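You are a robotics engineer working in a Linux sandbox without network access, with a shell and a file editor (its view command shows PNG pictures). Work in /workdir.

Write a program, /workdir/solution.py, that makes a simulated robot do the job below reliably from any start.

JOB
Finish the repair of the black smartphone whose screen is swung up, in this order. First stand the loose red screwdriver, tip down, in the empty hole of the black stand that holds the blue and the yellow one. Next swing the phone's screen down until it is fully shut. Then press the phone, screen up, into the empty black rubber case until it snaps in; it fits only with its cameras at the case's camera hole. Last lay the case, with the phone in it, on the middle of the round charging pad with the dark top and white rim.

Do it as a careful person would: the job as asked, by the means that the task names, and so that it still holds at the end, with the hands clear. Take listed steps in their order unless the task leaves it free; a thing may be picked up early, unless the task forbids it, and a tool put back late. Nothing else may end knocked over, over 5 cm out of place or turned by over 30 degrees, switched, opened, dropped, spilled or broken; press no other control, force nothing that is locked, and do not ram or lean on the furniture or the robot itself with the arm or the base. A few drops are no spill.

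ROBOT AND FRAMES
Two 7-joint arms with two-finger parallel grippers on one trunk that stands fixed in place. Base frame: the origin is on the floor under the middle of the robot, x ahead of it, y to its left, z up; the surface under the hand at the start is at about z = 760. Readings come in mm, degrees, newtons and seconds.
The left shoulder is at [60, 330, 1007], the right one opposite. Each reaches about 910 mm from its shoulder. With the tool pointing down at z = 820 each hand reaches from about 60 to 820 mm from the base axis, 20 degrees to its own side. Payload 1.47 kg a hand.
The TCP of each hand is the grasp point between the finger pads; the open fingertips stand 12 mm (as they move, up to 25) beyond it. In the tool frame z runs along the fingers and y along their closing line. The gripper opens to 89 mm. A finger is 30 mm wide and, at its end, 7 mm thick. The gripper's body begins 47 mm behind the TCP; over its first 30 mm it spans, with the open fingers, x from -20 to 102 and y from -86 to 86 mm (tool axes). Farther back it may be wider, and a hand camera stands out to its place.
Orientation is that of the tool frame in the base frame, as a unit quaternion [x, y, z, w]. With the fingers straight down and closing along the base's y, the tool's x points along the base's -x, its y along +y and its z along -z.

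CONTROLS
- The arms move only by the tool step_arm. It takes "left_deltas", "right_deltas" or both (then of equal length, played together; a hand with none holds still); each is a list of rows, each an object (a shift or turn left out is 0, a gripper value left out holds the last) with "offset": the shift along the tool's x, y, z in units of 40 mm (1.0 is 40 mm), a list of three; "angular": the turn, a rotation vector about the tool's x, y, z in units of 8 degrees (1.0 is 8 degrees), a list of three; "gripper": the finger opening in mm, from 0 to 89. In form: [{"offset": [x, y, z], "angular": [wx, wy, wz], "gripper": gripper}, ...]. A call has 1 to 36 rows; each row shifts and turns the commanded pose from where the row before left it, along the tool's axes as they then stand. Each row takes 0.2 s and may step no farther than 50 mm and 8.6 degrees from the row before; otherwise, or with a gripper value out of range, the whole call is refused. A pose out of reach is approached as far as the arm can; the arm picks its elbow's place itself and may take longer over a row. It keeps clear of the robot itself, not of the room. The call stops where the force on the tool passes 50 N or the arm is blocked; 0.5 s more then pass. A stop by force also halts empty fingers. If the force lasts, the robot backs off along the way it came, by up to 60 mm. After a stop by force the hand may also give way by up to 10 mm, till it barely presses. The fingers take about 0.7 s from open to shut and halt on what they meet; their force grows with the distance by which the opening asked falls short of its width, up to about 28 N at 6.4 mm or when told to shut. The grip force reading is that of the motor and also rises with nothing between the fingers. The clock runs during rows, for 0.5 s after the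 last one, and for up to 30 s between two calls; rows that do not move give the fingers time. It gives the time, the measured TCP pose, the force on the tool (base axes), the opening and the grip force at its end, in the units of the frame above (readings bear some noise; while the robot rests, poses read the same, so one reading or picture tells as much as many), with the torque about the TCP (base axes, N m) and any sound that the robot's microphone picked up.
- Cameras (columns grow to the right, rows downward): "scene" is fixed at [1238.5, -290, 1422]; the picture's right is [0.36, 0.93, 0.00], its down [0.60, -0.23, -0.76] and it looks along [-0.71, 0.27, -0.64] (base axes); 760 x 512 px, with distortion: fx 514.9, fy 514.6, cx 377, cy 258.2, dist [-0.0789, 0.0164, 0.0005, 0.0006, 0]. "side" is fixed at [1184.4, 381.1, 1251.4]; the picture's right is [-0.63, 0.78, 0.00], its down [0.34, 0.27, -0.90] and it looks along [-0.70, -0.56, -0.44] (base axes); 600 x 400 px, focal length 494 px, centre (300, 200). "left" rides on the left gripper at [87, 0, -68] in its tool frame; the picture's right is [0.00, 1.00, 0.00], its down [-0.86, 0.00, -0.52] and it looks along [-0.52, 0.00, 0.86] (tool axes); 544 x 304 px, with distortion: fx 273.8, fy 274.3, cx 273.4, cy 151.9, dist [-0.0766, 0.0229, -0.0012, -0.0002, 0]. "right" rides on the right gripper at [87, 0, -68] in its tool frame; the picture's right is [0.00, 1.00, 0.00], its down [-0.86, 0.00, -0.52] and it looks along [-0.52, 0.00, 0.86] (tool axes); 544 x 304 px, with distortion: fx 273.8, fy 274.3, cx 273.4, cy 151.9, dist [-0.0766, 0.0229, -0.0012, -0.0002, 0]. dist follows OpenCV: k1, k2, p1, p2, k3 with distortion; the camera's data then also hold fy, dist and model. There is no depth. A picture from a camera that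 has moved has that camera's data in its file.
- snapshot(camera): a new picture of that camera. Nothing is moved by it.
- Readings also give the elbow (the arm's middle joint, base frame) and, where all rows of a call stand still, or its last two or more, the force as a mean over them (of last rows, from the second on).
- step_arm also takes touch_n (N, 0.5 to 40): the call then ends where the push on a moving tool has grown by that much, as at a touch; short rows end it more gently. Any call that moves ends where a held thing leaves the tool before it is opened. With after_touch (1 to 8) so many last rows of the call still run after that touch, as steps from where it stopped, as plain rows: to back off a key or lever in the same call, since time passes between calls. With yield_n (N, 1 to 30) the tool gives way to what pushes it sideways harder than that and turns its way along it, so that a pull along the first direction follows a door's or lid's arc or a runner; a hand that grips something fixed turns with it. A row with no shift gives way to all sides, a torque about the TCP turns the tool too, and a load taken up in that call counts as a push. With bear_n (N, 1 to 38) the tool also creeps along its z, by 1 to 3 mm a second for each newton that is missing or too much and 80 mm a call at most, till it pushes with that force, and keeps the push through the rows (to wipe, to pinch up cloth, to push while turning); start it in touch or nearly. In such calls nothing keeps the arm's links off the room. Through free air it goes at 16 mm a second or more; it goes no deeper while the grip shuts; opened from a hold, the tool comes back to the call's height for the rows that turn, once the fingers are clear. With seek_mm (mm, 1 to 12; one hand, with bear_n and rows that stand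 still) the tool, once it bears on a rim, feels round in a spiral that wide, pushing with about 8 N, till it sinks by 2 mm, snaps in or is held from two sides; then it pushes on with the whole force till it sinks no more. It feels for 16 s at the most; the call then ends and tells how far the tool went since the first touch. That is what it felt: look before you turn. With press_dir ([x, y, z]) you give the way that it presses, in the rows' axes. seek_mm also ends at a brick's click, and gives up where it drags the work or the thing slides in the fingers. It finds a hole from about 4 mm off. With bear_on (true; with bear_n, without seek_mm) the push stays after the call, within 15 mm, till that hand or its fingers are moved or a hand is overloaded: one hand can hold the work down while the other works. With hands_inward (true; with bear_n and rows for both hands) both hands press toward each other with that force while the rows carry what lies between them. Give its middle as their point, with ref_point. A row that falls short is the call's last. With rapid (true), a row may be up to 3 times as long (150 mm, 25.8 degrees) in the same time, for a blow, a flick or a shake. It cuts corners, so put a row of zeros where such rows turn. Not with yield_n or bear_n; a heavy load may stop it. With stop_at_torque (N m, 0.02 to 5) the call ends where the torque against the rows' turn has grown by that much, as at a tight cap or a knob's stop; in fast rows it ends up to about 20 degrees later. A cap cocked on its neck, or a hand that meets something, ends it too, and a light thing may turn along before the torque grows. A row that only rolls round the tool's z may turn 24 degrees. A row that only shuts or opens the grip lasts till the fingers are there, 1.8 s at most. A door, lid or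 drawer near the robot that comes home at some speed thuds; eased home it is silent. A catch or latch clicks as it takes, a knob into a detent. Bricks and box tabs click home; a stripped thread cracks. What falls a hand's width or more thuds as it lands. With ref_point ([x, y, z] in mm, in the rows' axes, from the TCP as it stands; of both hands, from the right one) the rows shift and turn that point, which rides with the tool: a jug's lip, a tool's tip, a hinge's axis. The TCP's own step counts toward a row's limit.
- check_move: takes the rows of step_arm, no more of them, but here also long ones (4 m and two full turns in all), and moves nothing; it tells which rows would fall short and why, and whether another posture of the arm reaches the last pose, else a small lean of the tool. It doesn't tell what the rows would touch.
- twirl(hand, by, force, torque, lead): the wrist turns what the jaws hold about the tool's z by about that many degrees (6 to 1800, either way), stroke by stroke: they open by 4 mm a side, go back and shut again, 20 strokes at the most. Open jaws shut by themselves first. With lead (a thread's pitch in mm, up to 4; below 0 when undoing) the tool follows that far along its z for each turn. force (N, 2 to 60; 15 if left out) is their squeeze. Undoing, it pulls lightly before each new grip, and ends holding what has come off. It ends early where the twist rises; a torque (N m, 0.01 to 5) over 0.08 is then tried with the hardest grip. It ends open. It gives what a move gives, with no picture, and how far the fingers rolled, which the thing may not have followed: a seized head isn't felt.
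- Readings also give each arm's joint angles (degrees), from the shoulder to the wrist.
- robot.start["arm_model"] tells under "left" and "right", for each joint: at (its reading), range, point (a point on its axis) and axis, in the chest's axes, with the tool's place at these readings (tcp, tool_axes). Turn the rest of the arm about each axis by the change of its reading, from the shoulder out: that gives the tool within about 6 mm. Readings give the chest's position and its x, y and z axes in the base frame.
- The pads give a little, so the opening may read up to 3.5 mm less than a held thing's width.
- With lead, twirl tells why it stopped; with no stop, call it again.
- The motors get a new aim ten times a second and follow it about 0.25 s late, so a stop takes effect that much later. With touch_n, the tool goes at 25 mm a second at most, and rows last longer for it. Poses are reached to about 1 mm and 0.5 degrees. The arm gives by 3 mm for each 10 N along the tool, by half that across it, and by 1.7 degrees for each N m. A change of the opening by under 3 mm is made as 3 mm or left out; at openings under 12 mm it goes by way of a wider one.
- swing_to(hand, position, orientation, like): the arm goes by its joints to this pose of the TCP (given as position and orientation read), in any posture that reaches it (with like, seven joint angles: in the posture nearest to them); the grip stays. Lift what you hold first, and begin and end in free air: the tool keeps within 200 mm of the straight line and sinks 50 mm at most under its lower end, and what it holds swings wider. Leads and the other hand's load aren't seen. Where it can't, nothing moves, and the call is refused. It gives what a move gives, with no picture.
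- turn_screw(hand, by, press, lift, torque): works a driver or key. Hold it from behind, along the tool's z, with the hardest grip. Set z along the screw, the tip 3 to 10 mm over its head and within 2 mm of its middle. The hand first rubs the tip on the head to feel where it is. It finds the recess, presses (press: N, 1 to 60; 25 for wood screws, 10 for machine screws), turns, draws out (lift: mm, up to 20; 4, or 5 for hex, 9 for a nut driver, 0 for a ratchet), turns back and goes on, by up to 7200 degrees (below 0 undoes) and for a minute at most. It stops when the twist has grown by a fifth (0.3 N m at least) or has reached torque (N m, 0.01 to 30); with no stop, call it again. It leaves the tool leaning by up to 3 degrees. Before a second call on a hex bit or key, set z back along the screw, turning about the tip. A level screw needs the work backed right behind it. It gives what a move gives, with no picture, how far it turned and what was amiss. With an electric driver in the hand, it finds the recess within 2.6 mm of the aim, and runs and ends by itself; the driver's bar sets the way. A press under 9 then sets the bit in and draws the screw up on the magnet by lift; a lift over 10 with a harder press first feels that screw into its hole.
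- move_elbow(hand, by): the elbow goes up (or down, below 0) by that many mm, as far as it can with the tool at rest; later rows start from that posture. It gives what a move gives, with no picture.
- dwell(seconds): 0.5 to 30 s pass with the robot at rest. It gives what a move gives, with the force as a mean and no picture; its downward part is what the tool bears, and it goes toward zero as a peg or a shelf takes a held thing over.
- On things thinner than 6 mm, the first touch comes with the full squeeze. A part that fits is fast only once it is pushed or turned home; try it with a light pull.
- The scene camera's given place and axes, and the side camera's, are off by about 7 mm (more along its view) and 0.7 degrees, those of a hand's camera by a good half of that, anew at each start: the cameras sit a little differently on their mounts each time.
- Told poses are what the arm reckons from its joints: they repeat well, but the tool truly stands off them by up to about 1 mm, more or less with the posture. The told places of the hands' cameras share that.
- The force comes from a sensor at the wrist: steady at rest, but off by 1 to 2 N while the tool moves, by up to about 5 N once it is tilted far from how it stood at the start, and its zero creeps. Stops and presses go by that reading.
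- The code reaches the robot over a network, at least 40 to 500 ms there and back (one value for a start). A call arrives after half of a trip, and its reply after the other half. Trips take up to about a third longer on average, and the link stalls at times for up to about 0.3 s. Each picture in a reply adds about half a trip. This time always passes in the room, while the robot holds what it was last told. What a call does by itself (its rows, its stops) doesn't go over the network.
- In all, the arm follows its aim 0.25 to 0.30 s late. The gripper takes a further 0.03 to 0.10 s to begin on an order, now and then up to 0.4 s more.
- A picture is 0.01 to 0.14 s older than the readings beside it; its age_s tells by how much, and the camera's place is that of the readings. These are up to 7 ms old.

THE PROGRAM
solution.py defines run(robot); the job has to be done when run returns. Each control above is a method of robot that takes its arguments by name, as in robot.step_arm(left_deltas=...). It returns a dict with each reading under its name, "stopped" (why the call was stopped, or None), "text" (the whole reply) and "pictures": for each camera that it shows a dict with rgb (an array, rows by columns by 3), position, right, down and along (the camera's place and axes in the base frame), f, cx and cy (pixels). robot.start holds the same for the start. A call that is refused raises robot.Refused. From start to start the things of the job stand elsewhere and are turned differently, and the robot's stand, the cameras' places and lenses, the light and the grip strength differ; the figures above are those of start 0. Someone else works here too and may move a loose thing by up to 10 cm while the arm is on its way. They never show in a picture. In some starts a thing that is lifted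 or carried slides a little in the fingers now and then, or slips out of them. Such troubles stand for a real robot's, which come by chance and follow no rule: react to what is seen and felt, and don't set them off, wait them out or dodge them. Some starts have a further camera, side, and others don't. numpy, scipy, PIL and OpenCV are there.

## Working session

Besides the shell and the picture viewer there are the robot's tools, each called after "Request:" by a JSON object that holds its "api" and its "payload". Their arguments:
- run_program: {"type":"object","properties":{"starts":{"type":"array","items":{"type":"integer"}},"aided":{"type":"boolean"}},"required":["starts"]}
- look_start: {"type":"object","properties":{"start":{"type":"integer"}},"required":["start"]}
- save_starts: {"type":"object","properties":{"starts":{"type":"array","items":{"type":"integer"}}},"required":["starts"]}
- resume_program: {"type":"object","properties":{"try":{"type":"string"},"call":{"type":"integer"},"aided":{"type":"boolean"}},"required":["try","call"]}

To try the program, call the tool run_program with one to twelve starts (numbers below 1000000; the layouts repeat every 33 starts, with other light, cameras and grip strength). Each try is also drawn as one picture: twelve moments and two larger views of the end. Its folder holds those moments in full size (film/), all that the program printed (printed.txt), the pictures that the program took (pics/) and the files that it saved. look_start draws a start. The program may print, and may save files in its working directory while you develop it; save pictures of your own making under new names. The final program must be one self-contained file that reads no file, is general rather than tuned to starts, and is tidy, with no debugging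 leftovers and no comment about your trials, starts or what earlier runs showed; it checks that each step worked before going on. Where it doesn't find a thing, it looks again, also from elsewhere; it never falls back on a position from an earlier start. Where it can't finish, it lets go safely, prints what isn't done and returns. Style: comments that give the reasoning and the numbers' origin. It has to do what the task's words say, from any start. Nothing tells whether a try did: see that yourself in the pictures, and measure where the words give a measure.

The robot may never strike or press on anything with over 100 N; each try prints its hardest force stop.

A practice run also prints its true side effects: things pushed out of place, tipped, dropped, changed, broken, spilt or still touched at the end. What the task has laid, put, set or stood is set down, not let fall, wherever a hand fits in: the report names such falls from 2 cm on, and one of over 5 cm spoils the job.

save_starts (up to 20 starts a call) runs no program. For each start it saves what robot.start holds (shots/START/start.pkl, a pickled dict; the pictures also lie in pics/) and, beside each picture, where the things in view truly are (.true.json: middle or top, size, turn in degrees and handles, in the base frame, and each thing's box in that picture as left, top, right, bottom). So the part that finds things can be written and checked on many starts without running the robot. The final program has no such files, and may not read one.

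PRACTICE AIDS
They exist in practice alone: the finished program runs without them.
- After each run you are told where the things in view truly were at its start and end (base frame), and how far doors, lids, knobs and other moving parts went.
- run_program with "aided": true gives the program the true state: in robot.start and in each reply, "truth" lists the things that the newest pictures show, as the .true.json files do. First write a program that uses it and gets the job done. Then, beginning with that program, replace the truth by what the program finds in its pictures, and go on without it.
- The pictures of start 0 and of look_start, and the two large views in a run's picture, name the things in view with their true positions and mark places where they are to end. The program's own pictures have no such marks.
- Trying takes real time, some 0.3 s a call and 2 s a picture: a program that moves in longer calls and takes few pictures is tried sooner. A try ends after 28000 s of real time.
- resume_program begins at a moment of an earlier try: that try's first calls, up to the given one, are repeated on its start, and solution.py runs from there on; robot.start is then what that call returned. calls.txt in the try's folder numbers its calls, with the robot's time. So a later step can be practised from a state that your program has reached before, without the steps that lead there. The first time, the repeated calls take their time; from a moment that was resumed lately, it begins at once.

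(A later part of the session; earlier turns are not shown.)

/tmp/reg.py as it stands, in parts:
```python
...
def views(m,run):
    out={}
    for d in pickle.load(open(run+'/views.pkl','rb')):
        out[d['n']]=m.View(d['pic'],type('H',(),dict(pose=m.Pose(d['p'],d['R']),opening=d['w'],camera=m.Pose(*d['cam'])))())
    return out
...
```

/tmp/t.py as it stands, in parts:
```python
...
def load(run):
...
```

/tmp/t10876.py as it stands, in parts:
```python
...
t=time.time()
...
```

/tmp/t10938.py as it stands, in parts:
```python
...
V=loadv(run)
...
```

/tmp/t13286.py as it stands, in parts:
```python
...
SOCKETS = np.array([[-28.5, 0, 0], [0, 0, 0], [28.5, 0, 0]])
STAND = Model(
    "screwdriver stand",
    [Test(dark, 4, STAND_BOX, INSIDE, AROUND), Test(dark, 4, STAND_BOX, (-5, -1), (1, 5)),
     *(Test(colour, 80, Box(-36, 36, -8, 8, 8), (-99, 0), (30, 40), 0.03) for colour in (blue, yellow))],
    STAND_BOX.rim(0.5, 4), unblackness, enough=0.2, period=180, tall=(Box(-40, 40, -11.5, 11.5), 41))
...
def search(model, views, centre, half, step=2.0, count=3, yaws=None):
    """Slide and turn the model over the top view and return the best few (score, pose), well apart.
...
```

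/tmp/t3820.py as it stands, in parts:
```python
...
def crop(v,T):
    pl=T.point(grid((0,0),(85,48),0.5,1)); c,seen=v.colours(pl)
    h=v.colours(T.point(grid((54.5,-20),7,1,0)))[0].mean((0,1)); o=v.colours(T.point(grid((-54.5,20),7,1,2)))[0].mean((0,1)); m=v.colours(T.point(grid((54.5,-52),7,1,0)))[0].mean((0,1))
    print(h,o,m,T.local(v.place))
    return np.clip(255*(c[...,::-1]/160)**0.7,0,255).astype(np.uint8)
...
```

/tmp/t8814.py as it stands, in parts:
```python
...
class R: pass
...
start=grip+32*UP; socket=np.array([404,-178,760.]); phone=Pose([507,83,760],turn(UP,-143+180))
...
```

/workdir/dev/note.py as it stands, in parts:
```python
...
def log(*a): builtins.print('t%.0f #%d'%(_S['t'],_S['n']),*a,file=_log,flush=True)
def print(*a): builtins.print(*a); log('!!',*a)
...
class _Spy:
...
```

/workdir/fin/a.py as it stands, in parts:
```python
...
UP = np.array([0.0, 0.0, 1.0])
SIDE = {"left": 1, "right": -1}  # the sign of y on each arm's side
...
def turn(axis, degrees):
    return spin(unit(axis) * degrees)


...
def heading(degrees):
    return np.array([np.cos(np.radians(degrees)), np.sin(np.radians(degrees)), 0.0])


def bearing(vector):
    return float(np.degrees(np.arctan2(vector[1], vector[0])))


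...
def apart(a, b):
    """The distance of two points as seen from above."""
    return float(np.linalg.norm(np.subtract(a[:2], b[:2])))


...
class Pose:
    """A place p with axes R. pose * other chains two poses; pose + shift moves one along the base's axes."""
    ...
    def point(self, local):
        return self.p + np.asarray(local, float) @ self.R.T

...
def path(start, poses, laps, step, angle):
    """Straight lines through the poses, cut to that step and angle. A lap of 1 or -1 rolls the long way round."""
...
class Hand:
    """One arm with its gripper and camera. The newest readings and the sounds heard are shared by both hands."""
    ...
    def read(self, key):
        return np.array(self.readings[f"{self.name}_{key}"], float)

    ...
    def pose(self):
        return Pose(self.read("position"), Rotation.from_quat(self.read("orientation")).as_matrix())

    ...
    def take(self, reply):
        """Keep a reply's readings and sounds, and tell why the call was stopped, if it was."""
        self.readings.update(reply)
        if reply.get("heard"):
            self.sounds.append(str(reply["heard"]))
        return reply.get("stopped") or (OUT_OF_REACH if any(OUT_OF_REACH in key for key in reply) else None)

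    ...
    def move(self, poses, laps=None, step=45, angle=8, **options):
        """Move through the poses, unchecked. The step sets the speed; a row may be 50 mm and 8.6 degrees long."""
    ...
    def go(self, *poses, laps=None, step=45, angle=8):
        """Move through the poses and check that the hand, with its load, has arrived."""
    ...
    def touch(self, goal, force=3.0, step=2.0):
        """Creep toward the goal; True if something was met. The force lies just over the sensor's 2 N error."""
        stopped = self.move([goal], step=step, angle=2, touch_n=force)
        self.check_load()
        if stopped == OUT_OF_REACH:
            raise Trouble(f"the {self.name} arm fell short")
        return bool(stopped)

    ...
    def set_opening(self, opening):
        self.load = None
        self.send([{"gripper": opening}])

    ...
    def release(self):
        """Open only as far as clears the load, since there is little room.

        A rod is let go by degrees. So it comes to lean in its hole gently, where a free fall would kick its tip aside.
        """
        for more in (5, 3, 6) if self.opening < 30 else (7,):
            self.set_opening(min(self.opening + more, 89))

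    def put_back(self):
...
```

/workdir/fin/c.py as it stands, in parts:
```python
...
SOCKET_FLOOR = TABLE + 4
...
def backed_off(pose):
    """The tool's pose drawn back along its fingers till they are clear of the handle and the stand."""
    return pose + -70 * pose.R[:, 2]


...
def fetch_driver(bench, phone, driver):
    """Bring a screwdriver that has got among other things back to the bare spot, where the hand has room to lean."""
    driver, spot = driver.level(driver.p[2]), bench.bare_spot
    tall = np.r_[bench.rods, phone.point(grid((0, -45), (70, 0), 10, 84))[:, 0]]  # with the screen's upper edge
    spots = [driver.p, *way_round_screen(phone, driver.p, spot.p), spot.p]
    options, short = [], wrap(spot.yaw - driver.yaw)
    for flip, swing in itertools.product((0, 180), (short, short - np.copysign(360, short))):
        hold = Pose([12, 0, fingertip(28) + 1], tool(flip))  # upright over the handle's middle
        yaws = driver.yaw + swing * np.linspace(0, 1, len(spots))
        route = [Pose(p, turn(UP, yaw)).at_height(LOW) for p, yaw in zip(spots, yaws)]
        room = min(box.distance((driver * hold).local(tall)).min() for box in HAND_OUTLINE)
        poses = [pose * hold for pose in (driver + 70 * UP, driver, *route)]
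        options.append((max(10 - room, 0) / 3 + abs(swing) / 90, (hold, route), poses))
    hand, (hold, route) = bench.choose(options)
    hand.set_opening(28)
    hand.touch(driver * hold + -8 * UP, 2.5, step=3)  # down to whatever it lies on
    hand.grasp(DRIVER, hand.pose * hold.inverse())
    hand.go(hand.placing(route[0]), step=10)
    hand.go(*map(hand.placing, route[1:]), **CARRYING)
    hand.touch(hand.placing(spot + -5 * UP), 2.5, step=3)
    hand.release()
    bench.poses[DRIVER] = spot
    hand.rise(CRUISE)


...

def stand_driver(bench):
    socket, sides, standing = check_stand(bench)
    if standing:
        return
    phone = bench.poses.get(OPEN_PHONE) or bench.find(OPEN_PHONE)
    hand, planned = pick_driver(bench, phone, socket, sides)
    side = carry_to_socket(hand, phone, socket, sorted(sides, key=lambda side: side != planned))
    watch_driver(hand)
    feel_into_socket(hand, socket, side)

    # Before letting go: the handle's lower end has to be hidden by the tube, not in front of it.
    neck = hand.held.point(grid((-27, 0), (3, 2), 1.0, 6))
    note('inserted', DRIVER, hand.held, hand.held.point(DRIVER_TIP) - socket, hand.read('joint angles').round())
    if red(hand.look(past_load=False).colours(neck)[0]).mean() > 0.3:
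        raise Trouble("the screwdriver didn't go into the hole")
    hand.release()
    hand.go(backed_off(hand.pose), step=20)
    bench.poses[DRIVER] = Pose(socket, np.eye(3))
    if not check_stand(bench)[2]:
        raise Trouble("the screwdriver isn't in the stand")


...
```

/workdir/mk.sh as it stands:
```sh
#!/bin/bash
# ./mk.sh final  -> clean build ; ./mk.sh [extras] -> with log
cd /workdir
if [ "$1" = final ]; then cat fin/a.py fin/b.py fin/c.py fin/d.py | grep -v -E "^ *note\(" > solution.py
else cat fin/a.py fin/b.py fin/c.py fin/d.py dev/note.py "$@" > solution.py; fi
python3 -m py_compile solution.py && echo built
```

```bash
cd /workdir && cat > /tmp/st.py <<'EOF'
import glob,pickle,os,re,numpy as np
np.set_printoptions(precision=1,suppress=True)
rows=[]
for d in sorted(glob.glob('runs/0[3-5]*')):
    if not os.path.exists(d+'/views.pkl'): continue
    try: V=pickle.load(open(d+'/views.pkl','rb'))
    except Exception: continue
    L=open(d+'/log.txt').read()
    ins=[l for l in L.split('\n') if ' inserted ' in l]
    if not ins or not V: continue
    l=ins[-1]; n=int(re.search(r'#(\d+)',l).group(1))
    v=[v for v in V if v['n']>n]
    if len(v)<3: continue
    a=v[0]; t0=a['truth'].get('red precision screwdriver'); t1=v[2]['truth'].get('red precision screwdriver'); t2=V[-1]['truth'].get('red precision screwdriver')
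    z=a['R'][:,2].copy(); z[2]=0; z/=np.linalg.norm(z); y=np.cross([0,0,1],z)
    dd=np.array(t1['centre'])-np.array(t0['centre'])
    st=a['truth'].get('black driver stand')
    br=re.findall(r'\[([^\]]*)\]',l)
    pk=len([x for x in L.split('\n') if ' peck ' in x])
    rows.append((t1['tilt'],d[5:],t0['tilt'],t2['tilt'],t0.get('foot_top_z'),np.array([dd@z,dd@y]),round((np.degrees(np.arctan2(z[1],z[0]))-st['yaw'])%90),br[1],br[2],pk,round(a['w'],1),round(np.degrees(np.arcsin(-a['R'][2,2])))))
for r in sorted(rows,key=lambda r:r[0]): print(*r)
EOF
python3 /tmp/st.py
```

```text
0 049_start129 0 0 [764.0, 874.0] [0. 0.] 25  1.  -0.2 -2.  -0.3 -0.9  2.  1 9.9 30
1 033_start26 1 1 [764.0, 874.0] [0. 0.] 7 -0.4 -0.7 -0.5 -1.1 -0.1  3.5 1 88.8 70
1 034_start25 1 1 [764.0, 874.0] [0. 0.] 8  1.1  0.4 -2.4  0.5 -0.4  1.6 1 88.8 70
1 039_start46 1 1 [764.0, 874.0] [0. 0.] 8  0.6 -1.1 -2.  -0.7  0.1  3.  1 88.9 70
1 042_start90 1 1 [764.0, 874.0] [0. 0.] 8  0.1 -0.8 -2.3 -0.8  0.5  1.7 1 88.8 70
1 054_start51 1 1 [764.0, 874.0] [ 0.7 -0.7] 45  0.6  0.7 -3.2 -0.1 -0.7  0.8 1 10.0 30
2 041_start50 2 2 [764.0, 874.0] [0. 0.] 13 -0.3  0.2 -2.1  0.4 -0.8  1.9 1 88.7 70
2 042_start79 2 2 [764.0, 874.0] [0. 0.] 8  0.7 -0.4 -0.3 0.6 0.3 3.7 1 88.9 70
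2 049_start87 1 2 [764.0, 874.0] [0. 0.] 25 -1.6  0.4 -0.1  0.8 -0.2  3.9 1 10.1 30
2 053_start21 0 2 [764.0, 874.0] [-1.9 -0.7] 25 0.4 0.5 1.2 -0.5  0.2  5.2 1 9.4 30
2 055_start83 0 2 [764.0, 874.0] [-1.4 -0. ] 45 -0.1  0.8 -2.2  0.4 -0.5  1.8 1 9.6 30
2 055_start84 0 2 [764.0, 874.0] [-1.8  0.8] 25 -0.4  0.1 -2.5 -0.2 -0.7  1.5 1 9.6 30
2 058_start65 0 2 [764.0, 874.0] [-1. -1.] 45 -0.3 -0.8 -2.6  1.1 -0.3  1.4 1 9.6 30
3 040_start54 3 3 [764.0, 874.0] [0. 0.] 5 -0.1  0.2 -7.4 1.1 0.8 2.6 1 88.9 70
3 041_start63 3 3 [764.0, 874.0] [0. 0.] 5 -1.9  0.6  0.  0.7 0.1 4.  1 88.8 70
3 041_start64 3 3 [764.0, 874.0] [0. 0.] 5  1.   0.3 -1.8 0.9 0.4 2.2 1 88.8 70
3 042_start96 3 3 [764.0, 874.0] [0. 0.] 5  0.4 -0.1 -2.4  0.6 -0.3  1.6 1 88.9 70
3 043_start69 0 3 [764.0, 874.0] [2.2 0.1] 25  0.7 -0.7 -2.3 0.5 0.8 1.7 1 9.9 30
3 050_start36 0 3 [764.0, 874.0] [-0.1  2.2] 25 0.6 0.8 1.7 0.4 0.8 5.7 1 9.6 30
3 050_start50 0 3 [764.0, 874.0] [2.6 1. ] 24 -0.  -0.9  0.4  0.8 -0.2  4.4 1 9.6 30
3 050_start69 0 3 [764.0, 874.0] [1.3 0.5] 25  0.2  0.3 -2.6 1.3 0.4 1.5 1 9.3 19
3 053_start50 1 3 [764.0, 874.0] [-0.1  2.2] 24  0.3  0.1 -2.4  0.  -0.3  1.6 1 9.6 30
3 053_start61 0 3 [764.0, 874.0] [2.7 1. ] 25 0.7 0.3 0.2  0.7 -0.3  4.2 1 9.9 30
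3 054_start100 2 3 [764.0, 874.0] [ 0.3 -0.9] 25 -2.6  0.2 -1.3  0.6 -0.2  2.7 1 9.7 30
3 055_start100 1 3 [764.0, 874.0] [1.9 0.7] 25 -0.7  0.5  0.4  0.6 -0.9  4.4 1 9.7 30
3 058_start48 0 3 [764.0, 874.0] [-0.8  1.8] 65 0.1 0.5 0.7 -0.4  0.5  4.7 1 9.6 20
3 058_start54 1 3 [764.0, 874.0] [2.8 1. ] 25 -0.1 -0.1 -8.1  0.1 -0.1 -4.1 1 10.1 30
4 040_start51 4 4 [764.0, 874.0] [0. 0.] 12  0.  -0.9  1.   0.7 -0.   5.  1 88.8 70
4 049_start36 0 4 [764.0, 874.0] [ 4.  -0.8] 25 0.  0.3 0.1 0.1 1.2 4.1 1 9.6 30
4 049_start61 0 4 [764.0, 874.0] [-3.1  0.4] 25 0.7 0.3 0.   0.5 -0.4  4.  1 9.9 30
4 049_start81 0 4 [764.0, 874.0] [-3.6  0.6] 65  0.1  0.3 -1.8  0.5 -0.4  2.2 1 9.5 20
4 054_start114 0 4 [764.0, 874.0] [-0.8  4.1] 65  0.2  0.1 -1.4  0.3 -1.1  2.6 1 9.5 20
4 054_start83 1 4 [764.0, 874.0] [0.8 4.1] 25  0.2  0.8 -2.7  0.5 -0.1  1.3 1 9.6 30
4 054_start84 0 4 [764.0, 874.0] [-0.  -2.8] 45  0.6 -0.2 -2.3  1.2 -0.1  1.7 1 9.6 30
4 055_start94 3 4 [764.0, 874.0] [0. 0.] 25 -3.  -1.9 -3.2 -0.7  0.   0.8 1 9.6 30
4 055_start99 3 4 [764.0, 874.0] [1. 1.] 45  1.   2.4 -1.7  0.3 -0.4  2.3 1 9.6 30
4 058_start51 3 4 [764.0, 874.0] [1.3 0.5] 25 -1.8 -1.2 -2.2  0.5 -0.2  1.8 1 9.6 30
5 055_start8 0 5 [764.0, 874.0] [-3.  2.] 44 -0.1 -0.1 -1.9  0.4 -1.   2.1 1 9.7 30
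6 033_start19 6 6 [763.0, 874.0] [0. 0.] 1  0.4 -0.1 -4.6 -0.3  0.7  1.4 1 88.8 70
6 039_start58 6 6 [763.0, 874.0] [0. 0.] 8  0.4 -0.6 -2.2 -0.3  0.   1.8 1 89.0 70
6 042_start86 6 6 [763.0, 874.0] [0. 0.] 1  0.3 -0.4 -2.1  0.3 -0.2  1.9 1 88.8 70
6 050_start81 0 6 [764.0, 874.0] [ 4.9 -1. ] 65 1.  0.9 0.2 -0.   0.2  4.2 1 9.5 20
6 058_start94 0 6 [764.0, 874.0] [2.7 1. ] 25  0.2 -0.4 -2.7 0.6 0.2 1.3 1 9.9 30
6 058_start99 2 6 [764.0, 874.0] [4. 3.] 45  1.7  0.9 -3.   0.2 -0.   1.  1 9.6 30
7 039_start53 7 7 [763.0, 874.0] [0. 0.] 2  0.7  0.3 -4.8  0.3 -0.3  2.2 1 88.8 70
7 040_start50 7 7 [763.0, 874.0] [0. 0.] 11 -0.3  1.  -2.9 -1.   0.3  2.1 2 88.7 70
7 041_start62 7 7 [763.0, 874.0] [0. 0.] 8  0.2  0.8 -2.   0.1 -0.1  3.  1 89.0 70
7 054_start102 0 7 [764.0, 874.0] [-1.4  4. ] 25  0.3  0.9 -2.6 0.3 1.  1.4 1 10.0 30
7 055_start102 1 7 [764.0, 874.0] [-1.5  4. ] 25  0.  -1.1 -2.6  0.5 -1.   1.4 1 10.0 30
8 042_start87 8 8 [763.0, 874.0] [0. 0.] 5 -3.   0.5 -1.7 0.1 0.1 2.3 1 88.7 70
8 042_start95 8 8 [763.0, 874.0] [0. 0.] 8 -1.6 -1.4 -2.  -0.4 -0.8  2.  1 88.8 70
8 049_start54 0 8 [764.0, 874.0] [ 2.7 -4.3] 25 -0.2  0.4 -3.7 -0.4 -0.1  0.3 1 9.7 30
8 049_start65 0 8 [764.0, 874.0] [ 3. -3.] 45  0.1 -0.6 -2.8 -0.3 -0.8  1.2 1 9.6 30
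8 050_start48 1 8 [764.0, 874.0] [4.  0.8] 65 -1.   0.4 -2.5 -0.1 -0.2  1.5 1 9.6 20
11 040_start48 11 11 [763.0, 874.0] [0. 0.] 4 -1.   0.2 -2.6 -0.3 -0.3  1.4 1 88.8 70
11 040_start61 11 11 [763.0, 874.0] [0. 0.] 6  0.2  0.5 -3.6 1.3 1.  1.4 1 88.3 70
11 053_start48 1 11 [764.0, 874.0] [6. 0.] 90  0.6 -0.   0.6 -0.1 -0.   4.6 1 9.3 20
12 034_start15 12 12 [763.0, 873.0] [0. 0.] 64 -0.  -0.8 -2.9 -0.1 -0.1  1.1 1 88.8 70
12 039_start57 12 12 [763.0, 873.0] [0. 0.] 8  1.1 -0.9 -2.5  0.2 -0.6  1.6 1 88.7 70
12 043_start129 3 12 [764.0, 874.0] [5.  0.8] 25 -2.1  1.2 -1.  -0.8  1.1  3.  1 9.9 36
12 043_start81 3 12 [765.0, 876.0] [ 5.8 -0.6] 65 -0.2  0.7 -4.  -0.6  0.4  1.  1 9.5 24
12 058_start4 2 12 [764.0, 874.0] [-6.6 -2.4] 25 -1.3  0.1  0.9 0.4 0.3 4.9 1 9.8 30
13 033_start24 13 13 [763.0, 873.0] [0. 0.] 8  0.8 -1.2 -2.   0.1 -1.4  2.  1 88.8 70
13 053_start69 1 13 [764.0, 874.0] [-7.1 -1.1] 25 -0.6 -0.8 -7.2  0.6  0.6 -3.2 1 9.6 30
13 054_start99 6 13 [764.0, 874.0] [3. 1.] 45  0.7  2.3 -1.7  1.  -0.4  2.3 1 9.2 30
15 033_start18 15 15 [763.0, 872.0] [0. 0.] 13 -0.6 -2.5 -1.1 -0.2  0.1  2.9 1 88.5 70
15 033_start22 15 15 [763.0, 872.0] [0. 0.] 7  0.7  0.9 -2.  -0.5 -0.1  3.  1 88.8 70
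15 033_start27 15 15 [763.0, 872.0] [0. 0.] 8  0.3  1.3 -1.8 -0.3 -0.3  2.2 1 88.8 70
15 039_start56 15 15 [763.0, 872.0] [0. 0.] 7  0.1  1.  -2.  0.  0.6 2.  1 88.9 70
15 040_start36 15 15 [762.0, 872.0] [0. 0.] 9  0.   1.  -1.4  0.4 -0.   2.6 1 88.7 70
15 041_start61 15 15 [762.0, 872.0] [0. 0.] 6 -1.2 -0.2 -2.6 -0.5  0.1  2.4 1 88.8 70
15 041_start65 15 15 [763.0, 872.0] [0. 0.] 8 -0.2 -1.2 -2.5 -0.1 -0.5  2.5 1 88.8 70
15 043_start128 0 15 [765.0, 875.0] [7. 0.] 45  0.1 -0.2 -3.6  0.2 -0.1  1.4 1 9.5 31
15 050_start51 5 15 [764.0, 874.0] [3.9 3.7] 25 -2.8  0.  -1.   0.8 -0.8  3.  1 9.2 30
15 053_start51 5 15 [764.0, 874.0] [3.5 2.8] 25 -2.  -0.6 -1.5  1.  -0.2  2.5 1 9.6 30
15 054_start94 1 15 [764.0, 874.0] [-5.7  0. ] 45 -0.1 -0.6 -2.7 -0.4  0.2  1.3 1 9.6 30
15 055_start4 1 15 [764.0, 874.0] [-6.2 -3.3] 25  0.1  0.  -2.1  0.6 -0.   1.9 1 9.8 30
85 034_start28 85 3 [755.0, 780.0] [0. 0.] 6   1.3  -1.1 -25.6 -3.7  1.7 16.4 14 88.9 70
```

```bash
cd /workdir && cat > dev/x_rel.py <<'EOF'
def run(robot):
    robot=_Spy(robot)
    name=max(SIDE,key=lambda n:-robot.start[n+'_grip_width'])
    h=Hand.__new__(Hand); h.robot=robot; h.name=name; h.readings=dict(robot.start); h.sounds=[]; h.shoulder=np.array([60,330*SIDE[name],1007.]); h.load=None; h.trail=[]
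    def force():
        h.take(robot.dwell(seconds=3)); return h.read('force'),h.read('ft_torque')*1000
    def show(tag):
        f=force(); h.take(robot.snapshot(camera=name)); t=_T['red precision screwdriver']; log(tag,t['centre'],t.get('tilt'),t['yaw'],t['foot_top_z'],h.pose.p,h.opening,*f)
    np.set_printoptions(precision=2)
    show('start')
    p=h.pose
    for dz in (0.5,1,1.5,2,1,0,-0.5,-1,0):
        h.move([p+dz*UP]); show(dz)
    h.set_opening(24); show('open')
EOF
./mk.sh dev/x_rel.py; grep -n "inserted" runs/054_start94/log.txt runs/053_start48/log.txt runs/053_start69/log.txt runs/054_start99/log.txt | cut -c1-70
```

```text
built
runs/054_start94/log.txt:103:t477 #181 inserted red screwdriver [416.1
runs/053_start48/log.txt:103:t299 #143 inserted red screwdriver [467.6
runs/053_start69/log.txt:57:t200 #78 inserted red screwdriver [467.8 1
runs/054_start99/log.txt:45:t147 #56 inserted red screwdriver [ 475.7 
```

Request:
{"api": "resume_program", "payload": {"try": "055_start4", "call": 78, "aided": true}}

```text
start 4: the program ran to its end; ended at 256 s after 32 calls; force stops 0; side effects: none; picture: runs/059_start4/film.png
truly, at the start (base frame, mm): red precision screwdriver middle [573.0, 205.0, 766.0], turned -135.0 degrees; front driver stand hole top [404.0, -178.0, 764.0], turned -135.0 degrees; phone screen middle [530.0, 52.0, 804.0], turned to 95.0 degrees (shut 0.0, open 115.0); black phone case middle [320.0, -49.0, 765.0], turned -43.0 degrees; charging pad top [605.0, -217.0, 770.0], turned 164.0 degrees; wireless charging pad cord middle [552.0, -253.0, 783.0]; wireless charging pad plug middle [601.0, -346.0, 772.0], turned -135.0 degrees; yellow precision screwdriver middle [447.0, -218.0, 819.0], turned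 -135.0 degrees; wireless charging pad middle [605.0, -217.0, 765.0], turned 164.0 degrees; blue precision screwdriver middle [428.0, -198.0, 819.0], turned -135.0 degrees; clear zip bag middle [529.0, -163.0, 765.0], its own corners [[481.0, -110.0, 775.0], [458.0, -180.0, 767.0], [576.0, -217.0, 761.0], [599.0, -147.0, 762.0]], 100% lying open; grey earpiece flex middle [561.0, -150.0, 762.0], turned -135.0 degrees; grey loudspeaker middle [509.0, -155.0, 763.0], turned -135.0 degrees; small chip card middle [581.0, -137.0, 762.0], turned -135.0 degrees; black sub board middle [544.0, -133.0, 762.0], turned -135.0 degrees; black driver stand middle [424.0, -198.0, 781.0], turned -135.0 degrees
truly, at the end (base frame, mm): red precision screwdriver middle [398.0, -178.0, 817.0], turned 90.0 degrees; front driver stand hole top [405.0, -178.0, 764.0], turned -135.0 degrees; phone screen middle [530.0, 52.0, 804.0], turned to 95.0 degrees (shut 0.0, open 115.0); black phone case middle [320.0, -49.0, 765.0], turned -43.0 degrees; charging pad top [605.0, -217.0, 770.0], turned 164.0 degrees; blue precision screwdriver middle [428.0, -198.0, 819.0], turned -135.0 degrees; yellow precision screwdriver middle [447.0, -218.0, 819.0], turned -135.0 degrees; black driver stand middle [424.0, -198.0, 781.0], turned -135.0 degrees; grey loudspeaker middle [509.0, -155.0, 763.0], turned -135.0 degrees; black speaker module middle [490.0, -87.0, 772.0], turned 163.0 degrees; red phone battery middle [486.0, -84.0, 768.0], turned -139.0 degrees; opened phone middle [493.0, -92.0, 767.0], turned -139.0 degrees; flat screen pouch middle [494.0, -91.0, 762.0], turned -134.0 degrees; clear zip bag middle [529.0, -163.0, 765.0], its own corners [[481.0, -110.0, 775.0], [458.0, -180.0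, 767.0], [576.0, -217.0, 761.0], [599.0, -147.0, 762.0]], 100% lying open; black sub board middle [544.0, -133.0, 762.0], turned -135.0 degrees; grey earpiece flex middle [561.0, -150.0, 762.0], turned -135.0 degrees
truly, parts that move: phone screen turns from 0 (shut) to 115 (open) degrees: 95 at the start, 95 to 95 on the way, 95 at the end
```

```bash
cd /workdir && grep -v posture runs/059*/log.txt
```

```text
t203 #2 start [405.0, -177.0, 819.0] 1 93.0 [764.0, 874.0] [ 382.7 -169.2  846.1] 9.8 [-0.5  1.1  0.4] [ -70.  -30. -100.]
t208 #5 0.5 [405.0, -177.0, 819.0] 1 93.0 [764.0, 874.0] [ 382.7 -169.2  846.1] 9.8 [-0.8  0.9  0.5] [-40. -30. -70.]
t214 #8 1 [405.0, -177.0, 820.0] 1 93.0 [765.0, 876.0] [ 382.4 -169.3  847.4] 9.8 [-1.   0.8  0.3] [-40. -30. -70.]
t219 #11 1.5 [405.0, -177.0, 820.0] 1 93.0 [765.0, 876.0] [ 382.7 -169.   847.4] 9.8 [-0.9  0.8  0. ] [ -70.  -60. -100.]
t224 #14 2 [405.0, -177.0, 821.0] 1 93.0 [766.0, 876.0] [ 382.6 -169.3  848.3] 9.8 [-0.5  0.9  0.2] [ -70.   10. -110.]
t229 #17 1 [405.0, -177.0, 820.0] 1 93.0 [765.0, 875.0] [ 382.9 -169.2  847.6] 9.8 [-0.5  0.8  0.2] [-40.   0. -70.]
t234 #20 0 [405.0, -177.0, 819.0] 1 93.0 [764.0, 874.0] [ 382.9 -169.   846.3] 9.8 [-0.7  1.1  0.4] [ -60.   10. -110.]
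t239 #23 -0.5 [405.0, -177.0, 819.0] 1 93.0 [764.0, 874.0] [ 382.8 -169.1  845.9] 9.8 [-0.4  1.   3. ] [ -60. -110.  -80.]
t244 #26 -1 [405.0, -177.0, 819.0] 1 93.0 [764.0, 874.0] [ 382.7 -169.8  845.9] 9.8 [-0.8  1.3  5.6] [-30. -80. -70.]
t250 #29 0 [405.0, -177.0, 819.0] 1 93.0 [764.0, 874.0] [ 382.5 -169.6  845.8] 9.8 [-0.4  0.4  5. ] [ -60. -130.  -40.]
t255 #32 open [398.0, -178.0, 817.0] 15 90.0 [763.0, 872.0] [ 382.2 -169.5  845.8] 23.8 [-0.7  0.7  0.4] [-20. -10. -60.]
```

```bash
cd /workdir && cat > dev/x_rel.py <<'EOF'
def run(robot):
    robot=_Spy(robot)
    name=max(SIDE,key=lambda n:-robot.start[n+'_grip_width'])
    h=Hand.__new__(Hand); h.robot=robot; h.name=name; h.readings=dict(robot.start); h.sounds=[]; h.shoulder=np.array([60,330*SIDE[name],1007.]); h.load=None; h.trail=[]
    def show(tag):
        h.take(robot.snapshot(camera=name)); t=_T['red precision screwdriver']; log(tag,t['centre'],t.get('tilt'),t['yaw'],h.pose.p,h.opening,h.read('grasp_force'),h.read('force'))
    show('start')
    for w in WS:
        h.set_opening(w); show(w)
WS=(3,6,9,12,15,18,24)
EOF
./mk.sh dev/x_rel.py
```

```text
built
```

Request:
{"api": "resume_program", "payload": {"try": "055_start4", "call": 78, "aided": true}}

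```text
start 4: the program ran to its end; ended at 213 s after 15 calls; force stops 0; side effects: none; picture: runs/060_start4/film.png
truly, at the start (base frame, mm): red precision screwdriver middle [573.0, 205.0, 766.0], turned -135.0 degrees; front driver stand hole top [404.0, -178.0, 764.0], turned -135.0 degrees; phone screen middle [530.0, 52.0, 804.0], turned to 95.0 degrees (shut 0.0, open 115.0); black phone case middle [320.0, -49.0, 765.0], turned -43.0 degrees; charging pad top [605.0, -217.0, 770.0], turned 164.0 degrees; wireless charging pad cord middle [552.0, -253.0, 783.0]; wireless charging pad plug middle [601.0, -346.0, 772.0], turned -135.0 degrees; yellow precision screwdriver middle [447.0, -218.0, 819.0], turned -135.0 degrees; wireless charging pad middle [605.0, -217.0, 765.0], turned 164.0 degrees; blue precision screwdriver middle [428.0, -198.0, 819.0], turned -135.0 degrees; clear zip bag middle [529.0, -163.0, 765.0], its own corners [[481.0, -110.0, 775.0], [458.0, -180.0, 767.0], [576.0, -217.0, 761.0], [599.0, -147.0, 762.0]], 100% lying open; grey earpiece flex middle [561.0, -150.0, 762.0], turned -135.0 degrees; grey loudspeaker middle [509.0, -155.0, 763.0], turned -135.0 degrees; small chip card middle [581.0, -137.0, 762.0], turned -135.0 degrees; black sub board middle [544.0, -133.0, 762.0], turned -135.0 degrees; black driver stand middle [424.0, -198.0, 781.0], turned -135.0 degrees
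truly, at the end (base frame, mm): red precision screwdriver middle [401.0, -176.0, 819.0], turned 91.0 degrees; front driver stand hole top [405.0, -178.0, 764.0], turned -135.0 degrees; phone screen middle [530.0, 52.0, 804.0], turned to 95.0 degrees (shut 0.0, open 115.0); black phone case middle [320.0, -49.0, 765.0], turned -43.0 degrees; charging pad top [605.0, -217.0, 770.0], turned 164.0 degrees; blue precision screwdriver middle [428.0, -198.0, 819.0], turned -135.0 degrees; yellow precision screwdriver middle [447.0, -218.0, 819.0], turned -135.0 degrees; black driver stand middle [424.0, -198.0, 781.0], turned -135.0 degrees; grey loudspeaker middle [509.0, -155.0, 763.0], turned -135.0 degrees; black speaker module middle [490.0, -87.0, 772.0], turned 163.0 degrees; red phone battery middle [486.0, -84.0, 768.0], turned -139.0 degrees; opened phone middle [493.0, -92.0, 767.0], turned -139.0 degrees; flat screen pouch middle [494.0, -91.0, 762.0], turned -134.0 degrees; clear zip bag middle [529.0, -163.0, 765.0], its own corners [[481.0, -110.0, 775.0], [458.0, -180.0, 767.0], [576.0, -217.0, 761.0], [599.0, -147.0, 762.0]], 100% lying open; black sub board middle [544.0, -133.0, 762.0], turned -135.0 degrees; grey earpiece flex middle [561.0, -150.0, 762.0], turned -135.0 degrees
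truly, parts that move: phone screen turns from 0 (shut) to 115 (open) degrees: 95 at the start, 95 to 95 on the way, 95 at the end
```

```bash
cd /workdir && grep -v posture runs/060*/log.txt; python3 - <<'EOF'
from PIL import Image
import glob
fs=sorted(glob.glob('/workdir/runs/060_start4/pics/*left*.png')); print(len(fs))
ims=[Image.open(f).crop((200,0,344,304)).resize((288,608),Image.LANCZOS) for f in fs[-8:][::2]+fs[-1:]]
W=Image.new('RGB',(288*len(ims),608))
for i,m in enumerate(ims): W.paste(m,(288*i,0))
W.save('/workdir/v/rel.png')
EOF
```

```text
t199 #1 start [405.0, -177.0, 819.0] 1 93.0 [ 382.8 -169.2  846.1] 9.8 28.2 [-0.8  0.7  0.5]
t201 #3 3 [405.0, -177.0, 819.0] 1 93.0 [ 382.7 -169.2  846.1] 9.8 28.0 [-0.6  0.9  0.6]
t203 #5 6 [405.0, -177.0, 819.0] 1 93.0 [ 382.5 -169.2  846. ] 9.8 17.4 [-1.   0.9  0.6]
t205 #7 9 [401.0, -176.0, 819.0] 8 91.0 [ 382.5 -169.1  845.9] 10.1 14.9 [-0.8  0.7  0.6]
t207 #9 12 [401.0, -176.0, 819.0] 8 91.0 [ 382.5 -169.1  845.9] 12.5 0.0 [-0.9  0.8  0.5]
t209 #11 15 [401.0, -176.0, 819.0] 8 91.0 [ 382.5 -169.1  845.9] 15.6 0.1 [-0.9  0.9  0.5]
t210 #13 18 [401.0, -176.0, 819.0] 8 91.0 [ 382.5 -169.1  845.9] 18.3 0.1 [-0.8  1.   0.5]
t212 #15 24 [401.0, -176.0, 819.0] 8 91.0 [ 382.5 -169.1  845.9] 23.8 0.1 [-0.8  0.7  0.5]
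8
```

View /workdir/v/rel.png

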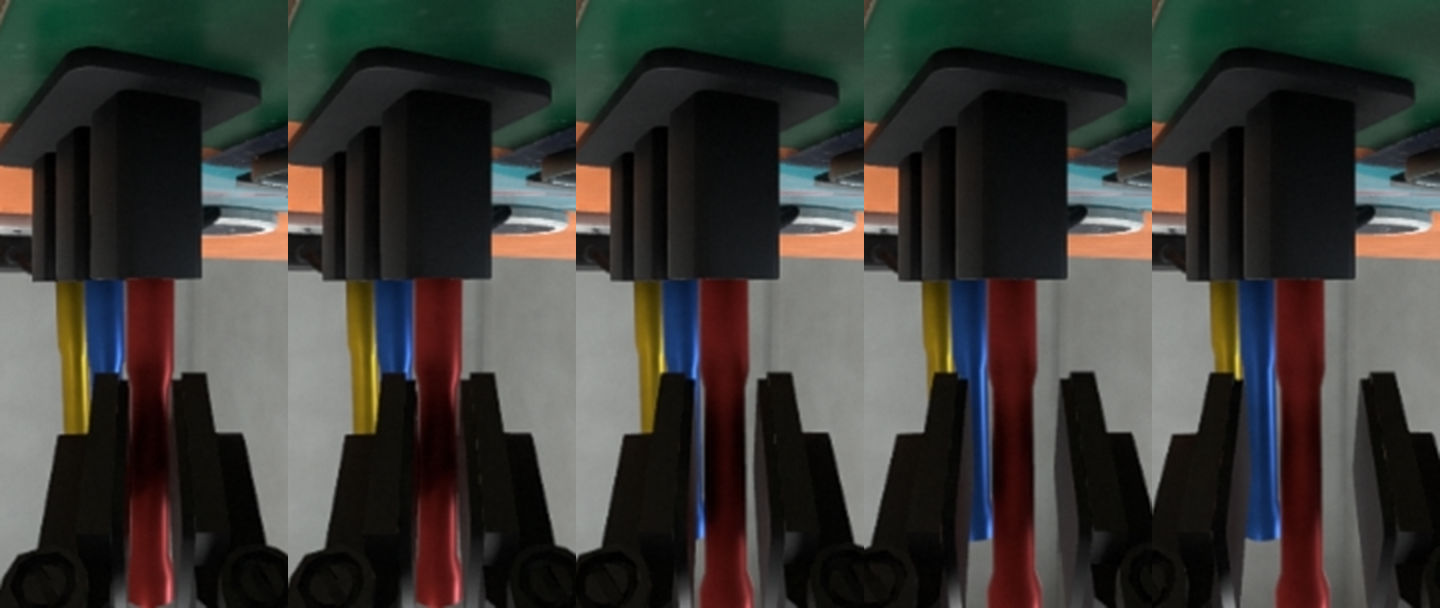

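```bash
cd /workdir && python3 - <<'EOF'
p='fin/a.py'; s=open(p).read()
new='''        """Open only as far as clears the load: there is little room, and a rod may come to lean in its hole."""
        self.set_opening(min(self.opening + (14 if self.opening < 30 else 7), 89))
'''
old='''        """Open only as far as clears the load, since there is little room.

        A rod is let go by degrees. So it comes to lean in its hole gently, where a free fall would kick its tip aside.
        """
        for more in (5, 3, 6) if self.opening < 30 else (7,):
            self.set_opening(min(self.opening + more, 89))
'''
assert old in s
s=s.replace(old,new); open(p,'w').write(s)
p='fin/c.py'; s=open(p).read()
old='''def stand_driver(bench):
'''
new='''def lean_into_corner(hand, stand, socket):
    """Tilt the standing screwdriver about its tip till it rests in the square tube's corner, away from the hand.

    Let go upright, it would topple against the rim and could be left askew. The handle's play comes to 4 degrees.
    """
    corner = stand.yaw + 45 + 90 * round((bearing(hand.pose.R[:, 2]) - stand.yaw - 45) / 90)
    foot, tilt = np.r_[socket[:2], SOCKET_FLOOR], turn(heading(corner + 90), 5)
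    hand.move([Pose(foot + tilt @ (hand.pose.p - foot) + 1.5 * UP, tilt @ hand.pose.R)], step=2, angle=1)
    hand.touch(hand.pose + -4 * UP, 2.5, step=1)


def stand_driver(bench):
'''
s=s.replace(old,new)
old='''    hand.release()
    hand.go(backed_off(hand.pose), step=20)
'''
new='''    lean_into_corner(hand, bench.poses[STAND], socket)
    hand.release()
    hand.go(backed_off(hand.pose), step=20)
'''
assert old in s
s=s.replace(old,new); open(p,'w').write(s)
EOF
cat > dev/x_rel.py <<'EOF'
def run(robot):
    robot=_Spy(robot)
    name=max(SIDE,key=lambda n:-robot.start[n+'_grip_width'])
    h=Hand.__new__(Hand); h.robot=robot; h.name=name; h.readings=dict(robot.start); h.sounds=[]; h.shoulder=np.array([60,330*SIDE[name],1007.]); h.load=None; h.trail=[]
    def show(tag):
        h.take(robot.snapshot(camera=name)); t=_T['red precision screwdriver']; log(tag,t['centre'],t.get('tilt'),t['yaw'],h.pose.p,h.opening,h.read('force'),_T['black driver stand']['centre'],_T['black driver stand']['yaw'])
    show('start')
    st=_T['black driver stand']; stand=Pose(st['centre'],turn(UP,st['yaw']+90)); c=np.array(_T['red precision screwdriver']['centre'])
    socket=min(stand.point(SOCKETS),key=lambda p:apart(p,c))
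    lean_into_corner(h,stand,socket); show('leaned')
    h.release(); show('released')
    h.go(backed_off(h.pose),step=20); show('away')
EOF
./mk.sh dev/x_rel.py
```

```text
built
```

Request:
{"api": "resume_program", "payload": {"try": "055_start4", "call": 78, "aided": true}}

```text
start 4: the program ran to its end; ended at 208 s after 8 calls; force stops 0; side effects: none; picture: runs/061_start4/film.png
truly, at the start (base frame, mm): red precision screwdriver middle [573.0, 205.0, 766.0], turned -135.0 degrees; front driver stand hole top [404.0, -178.0, 764.0], turned -135.0 degrees; phone screen middle [530.0, 52.0, 804.0], turned to 95.0 degrees (shut 0.0, open 115.0); black phone case middle [320.0, -49.0, 765.0], turned -43.0 degrees; charging pad top [605.0, -217.0, 770.0], turned 164.0 degrees; wireless charging pad cord middle [552.0, -253.0, 783.0]; wireless charging pad plug middle [601.0, -346.0, 772.0], turned -135.0 degrees; yellow precision screwdriver middle [447.0, -218.0, 819.0], turned -135.0 degrees; wireless charging pad middle [605.0, -217.0, 765.0], turned 164.0 degrees; blue precision screwdriver middle [428.0, -198.0, 819.0], turned -135.0 degrees; clear zip bag middle [529.0, -163.0, 765.0], its own corners [[481.0, -110.0, 775.0], [458.0, -180.0, 767.0], [576.0, -217.0, 761.0], [599.0, -147.0, 762.0]], 100% lying open; grey earpiece flex middle [561.0, -150.0, 762.0], turned -135.0 degrees; grey loudspeaker middle [509.0, -155.0, 763.0], turned -135.0 degrees; small chip card middle [581.0, -137.0, 762.0], turned -135.0 degrees; black sub board middle [544.0, -133.0, 762.0], turned -135.0 degrees; black driver stand middle [424.0, -198.0, 781.0], turned -135.0 degrees
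truly, at the end (base frame, mm): red precision screwdriver middle [409.0, -177.0, 819.0], turned 93.0 degrees; front driver stand hole top [406.0, -177.0, 764.0], turned -136.0 degrees; phone screen middle [530.0, 52.0, 804.0], turned to 95.0 degrees (shut 0.0, open 115.0); black phone case middle [320.0, -49.0, 765.0], turned -43.0 degrees; charging pad top [605.0, -217.0, 770.0], turned 164.0 degrees; blue precision screwdriver middle [428.0, -197.0, 819.0], turned -136.0 degrees; yellow precision screwdriver middle [448.0, -218.0, 819.0], turned -136.0 degrees; black driver stand middle [425.0, -197.0, 781.0], turned -136.0 degrees; black speaker module middle [490.0, -87.0, 772.0], turned 163.0 degrees; red phone battery middle [486.0, -84.0, 768.0], turned -139.0 degrees; opened phone middle [493.0, -92.0, 767.0], turned -139.0 degrees; flat screen pouch middle [494.0, -91.0, 762.0], turned -134.0 degrees; grey loudspeaker middle [509.0, -155.0, 763.0], turned -135.0 degrees; clear zip bag middle [529.0, -163.0, 765.0], its own corners [[481.0, -110.0, 775.0], [458.0, -180.0, 767.0], [576.0, -217.0, 761.0], [599.0, -147.0, 762.0]], 100% lying open; black sub board middle [544.0, -133.0, 762.0], turned -135.0 degrees; grey earpiece flex middle [561.0, -150.0, 762.0], turned -135.0 degrees
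truly, parts that move: phone screen turns from 0 (shut) to 115 (open) degrees: 95 at the start, 95 to 95 on the way, 95 at the end
```

Request:
{"api": "resume_program", "payload": {"try": "058_start4", "call": 84, "aided": true}}

```text
start 4: the program ran to its end; ended at 229 s after 8 calls; force stops 0; side effects: none; picture: runs/062_start4/film.png
truly, at the start (base frame, mm): red precision screwdriver middle [573.0, 205.0, 766.0], turned -135.0 degrees; front driver stand hole top [404.0, -178.0, 764.0], turned -135.0 degrees; phone screen middle [530.0, 52.0, 804.0], turned to 95.0 degrees (shut 0.0, open 115.0); black phone case middle [320.0, -49.0, 765.0], turned -43.0 degrees; charging pad top [605.0, -217.0, 770.0], turned 164.0 degrees; wireless charging pad cord middle [552.0, -253.0, 783.0]; wireless charging pad plug middle [601.0, -346.0, 772.0], turned -135.0 degrees; yellow precision screwdriver middle [447.0, -218.0, 819.0], turned -135.0 degrees; wireless charging pad middle [605.0, -217.0, 765.0], turned 164.0 degrees; blue precision screwdriver middle [428.0, -198.0, 819.0], turned -135.0 degrees; clear zip bag middle [529.0, -163.0, 765.0], its own corners [[481.0, -110.0, 775.0], [458.0, -180.0, 767.0], [576.0, -217.0, 761.0], [599.0, -147.0, 762.0]], 100% lying open; grey earpiece flex middle [561.0, -150.0, 762.0], turned -135.0 degrees; grey loudspeaker middle [509.0, -155.0, 763.0], turned -135.0 degrees; small chip card middle [581.0, -137.0, 762.0], turned -135.0 degrees; black sub board middle [544.0, -133.0, 762.0], turned -135.0 degrees; black driver stand middle [424.0, -198.0, 781.0], turned -135.0 degrees
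truly, at the end (base frame, mm): red precision screwdriver middle [410.0, -177.0, 819.0], turned 80.0 degrees; front driver stand hole top [406.0, -177.0, 764.0], turned -137.0 degrees; phone screen middle [530.0, 52.0, 804.0], turned to 95.0 degrees (shut 0.0, open 115.0); black phone case middle [320.0, -49.0, 765.0], turned -43.0 degrees; charging pad top [605.0, -217.0, 770.0], turned 164.0 degrees; blue precision screwdriver middle [429.0, -198.0, 819.0], turned -137.0 degrees; yellow precision screwdriver middle [448.0, -218.0, 819.0], turned -137.0 degrees; black driver stand middle [426.0, -197.0, 781.0], turned -137.0 degrees; black speaker module middle [490.0, -87.0, 772.0], turned 163.0 degrees; red phone battery middle [486.0, -84.0, 768.0], turned -139.0 degrees; opened phone middle [493.0, -92.0, 767.0], turned -139.0 degrees; flat screen pouch middle [494.0, -91.0, 762.0], turned -134.0 degrees; grey loudspeaker middle [509.0, -155.0, 763.0], turned -135.0 degrees; clear zip bag middle [529.0, -163.0, 765.0], its own corners [[481.0, -110.0, 775.0], [458.0, -180.0, 767.0], [576.0, -217.0, 761.0], [599.0, -147.0, 762.0]], 100% lying open; black sub board middle [544.0, -133.0, 762.0], turned -135.0 degrees; grey earpiece flex middle [561.0, -150.0, 762.0], turned -135.0 degrees
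truly, parts that move: phone screen turns from 0 (shut) to 115 (open) degrees: 95 at the start, 95 to 95 on the way, 95 at the end; screen connector turns from 0 (shut) to 45 (open) degrees: 0 at the start, 0 to 0 on the way, 0 at the end; battery connector turns from 0 (shut) to 45 (open) degrees: 0 at the start, 0 to 0 on the way, 0 at the end; right mouse button slides from 0 (shut) to 1 (open) mm: -0 at the start, -0 to -0 on the way, -0 at the end; left mouse button slides from 0 (shut) to 1 (open) mm: -0 at the start, -0 to -0 on the way, -0 at the end; mouse wheel turns from 0 (shut) to 360 (open) degrees: -0 at the start, -0 to -0 on the way, -0 at the end
```

Request:
{"api": "resume_program", "payload": {"try": "054_start99", "call": 56, "aided": true}}

```text
start 99: the program ran to its end; ended at 155 s after 8 calls; force stops 0; side effects: none; picture: runs/063_start99/film.png
truly, at the start (base frame, mm): red precision screwdriver middle [643.0, 205.0, 766.0], turned -135.0 degrees; front driver stand hole top [475.0, -178.0, 764.0], turned -135.0 degrees; phone screen middle [600.0, 52.0, 804.0], turned to 95.0 degrees (shut 0.0, open 115.0); black phone case middle [418.0, -40.0, 765.0], turned -94.0 degrees; charging pad top [676.0, -218.0, 770.0], turned 144.0 degrees; blue precision screwdriver middle [498.0, -198.0, 819.0], turned -135.0 degrees; yellow precision screwdriver middle [518.0, -218.0, 819.0], turned -135.0 degrees; black driver stand middle [495.0, -198.0, 781.0], turned -135.0 degrees; black phone battery middle [570.0, 87.0, 763.0], turned -143.0 degrees; black smartphone middle [577.0, 82.0, 763.0], turned -143.0 degrees; black speaker module middle [560.0, -87.0, 772.0], turned 163.0 degrees; battery connector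 middle [578.0, 59.0, 764.0], turned to 0.0 degrees (shut 0.0, open 45.0); red phone battery middle [557.0, -84.0, 768.0], turned -139.0 degrees; screen connector middle [595.0, 72.0, 764.0], turned to 0.0 degrees (shut 0.0, open 45.0); opened phone middle [564.0, -92.0, 767.0], turned -139.0 degrees; flat screen pouch middle [564.0, -91.0, 762.0], turned -134.0 degrees
truly, at the end (base frame, mm): red precision screwdriver middle [473.0, -187.0, 817.0], turned -14.0 degrees; front driver stand hole top [473.0, -180.0, 764.0], turned -132.0 degrees; phone screen middle [600.0, 52.0, 804.0], turned to 95.0 degrees (shut 0.0, open 115.0); black phone case middle [418.0, -40.0, 765.0], turned -94.0 degrees; charging pad top [676.0, -218.0, 770.0], turned 144.0 degrees; blue precision screwdriver middle [496.0, -201.0, 819.0], turned -133.0 degrees; yellow precision screwdriver middle [516.0, -220.0, 819.0], turned -133.0 degrees; black speaker module middle [560.0, -87.0, 772.0], turned 163.0 degrees; red phone battery middle [557.0, -84.0, 768.0], turned -139.0 degrees; black driver stand middle [493.0, -199.0, 781.0], turned -132.0 degrees; opened phone middle [564.0, -92.0, 767.0], turned -139.0 degrees; flat screen pouch middle [564.0, -91.0, 762.0], turned -134.0 degrees; grey loudspeaker middle [579.0, -155.0, 763.0], turned -135.0 degrees; clear zip bag middle [598.0, -166.0, 765.0], its own corners [[550.0, -114.0, 774.0], [528.0, -184.0, 767.0], [647.0, -219.0, 761.0], [668.0, -148.0, 762.0]], 100% lying open; black sub board middle [614.0, -133.0, 762.0], turned -135.0 degrees; black charging port board middle [629.0, -115.0, 762.0], turned -135.0 degrees
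truly, parts that move: phone screen turns from 0 (shut) to 115 (open) degrees: 95 at the start, 95 to 95 on the way, 95 at the end; battery connector turns from 0 (shut) to 45 (open) degrees: 0 at the start, 0 to 0 on the way, 0 at the end; screen connector turns from 0 (shut) to 45 (open) degrees: 0 at the start, 0 to 0 on the way, 0 at the end; right mouse button slides from 0 (shut) to 1 (open) mm: -0 at the start, -0 to -0 on the way, -0 at the end; left mouse button slides from 0 (shut) to 1 (open) mm: -0 at the start, -0 to -0 on the way, -0 at the end; mouse wheel turns from 0 (shut) to 360 (open) degrees: -0 at the start, -0 to -0 on the way, -0 at the end
```

Request:
{"api": "resume_program", "payload": {"try": "053_start69", "call": 78, "aided": true}}

```text
start 69: the program ran to its end; ended at 207 s after 8 calls; force stops 0; side effects: none; picture: runs/064_start69/film.png
truly, at the start (base frame, mm): red precision screwdriver middle [310.0, 550.0, 766.0], turned -90.0 degrees; front driver stand hole top [462.0, 160.0, 764.0], turned -90.0 degrees; phone screen middle [388.0, 411.0, 804.0], turned to 95.0 degrees (shut 0.0, open 115.0); black phone case middle [350.0, 205.0, 765.0], turned -83.0 degrees; charging pad top [627.0, 225.0, 770.0], turned 177.0 degrees; yellow precision screwdriver middle [520.0, 162.0, 819.0], turned -90.0 degrees; blue precision screwdriver middle [492.0, 162.0, 819.0], turned -90.0 degrees; tiny power chip middle [50.0, 768.0, 763.0], turned -36.0 degrees; black driver stand middle [490.0, 160.0, 781.0], turned -90.0 degrees; square processor chip middle [75.0, 780.0, 763.0], turned -82.0 degrees; black memory chip middle [54.0, 802.0, 763.0], turned -59.0 degrees; blue repaired board middle [60.0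, 850.0, 764.0], turned -78.0 degrees; salmon soldering mat middle [-2.0, 825.0, 761.0], turned -90.0 degrees; wireless charging pad cord middle [619.0, 211.0, 791.0]; yellow oil bottle cap middle [218.0, 885.0, 828.0], turned -90.0 degrees; cut shield lid middle [50.0, 890.0, 763.0], turned -13.0 degrees
truly, at the end (base frame, mm): red precision screwdriver middle [465.0, 164.0, 819.0], turned 105.0 degrees; front driver stand hole top [463.0, 161.0, 764.0], turned -91.0 degrees; phone screen middle [388.0, 411.0, 804.0], turned to 95.0 degrees (shut 0.0, open 115.0); black phone case middle [350.0, 205.0, 765.0], turned -83.0 degrees; charging pad top [627.0, 225.0, 770.0], turned 177.0 degrees; blue precision screwdriver middle [493.0, 163.0, 819.0], turned -91.0 degrees; yellow precision screwdriver middle [521.0, 163.0, 819.0], turned -91.0 degrees; black driver stand middle [491.0, 161.0, 781.0], turned -91.0 degrees; case side button middle [385.0, 238.0, 765.0], slid to -0.0 (shut 0.0, open 1.0); black speaker module middle [458.0, 285.0, 772.0], turned -152.0 degrees; red phone battery middle [453.0, 284.0, 768.0], turned -94.0 degrees; opened phone middle [463.0, 284.0, 767.0], turned -94.0 degrees; flat screen pouch middle [463.0, 285.0, 762.0], turned -89.0 degrees; grey loudspeaker middle [519.0, 250.0, 763.0], turned -90.0 degrees; clear zip bag middle [537.0, 252.0, 765.0], its own corners [[466.0, 247.0, 774.0], [507.0, 189.0, 760.0], [609.0, 257.0, 760.0], [567.0, 318.0, 762.0]], 100% lying open; black sub board middle [529.0, 290.0, 762.0], turned -90.0 degrees
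truly, parts that move: phone screen turns from 0 (shut) to 115 (open) degrees: 95 at the start, 95 to 95 on the way, 95 at the end; battery connector turns from 0 (shut) to 45 (open) degrees: 0 at the start, 0 to 0 on the way, 0 at the end; screen connector turns from 0 (shut) to 45 (open) degrees: 0 at the start, 0 to 0 on the way, 0 at the end; right mouse button slides from 0 (shut) to 1 (open) mm: -0 at the start, -0 to -0 on the way, -0 at the end; left mouse button slides from 0 (shut) to 1 (open) mm: -0 at the start, -0 to -0 on the way, -0 at the end; mouse wheel turns from 0 (shut) to 360 (open) degrees: -0 at the start, -0 to -0 on the way, -0 at the end; case side button slides from 0 (shut) to 1 (open) mm: -0 at the start, -0 to -0 on the way, -0 at the end
```

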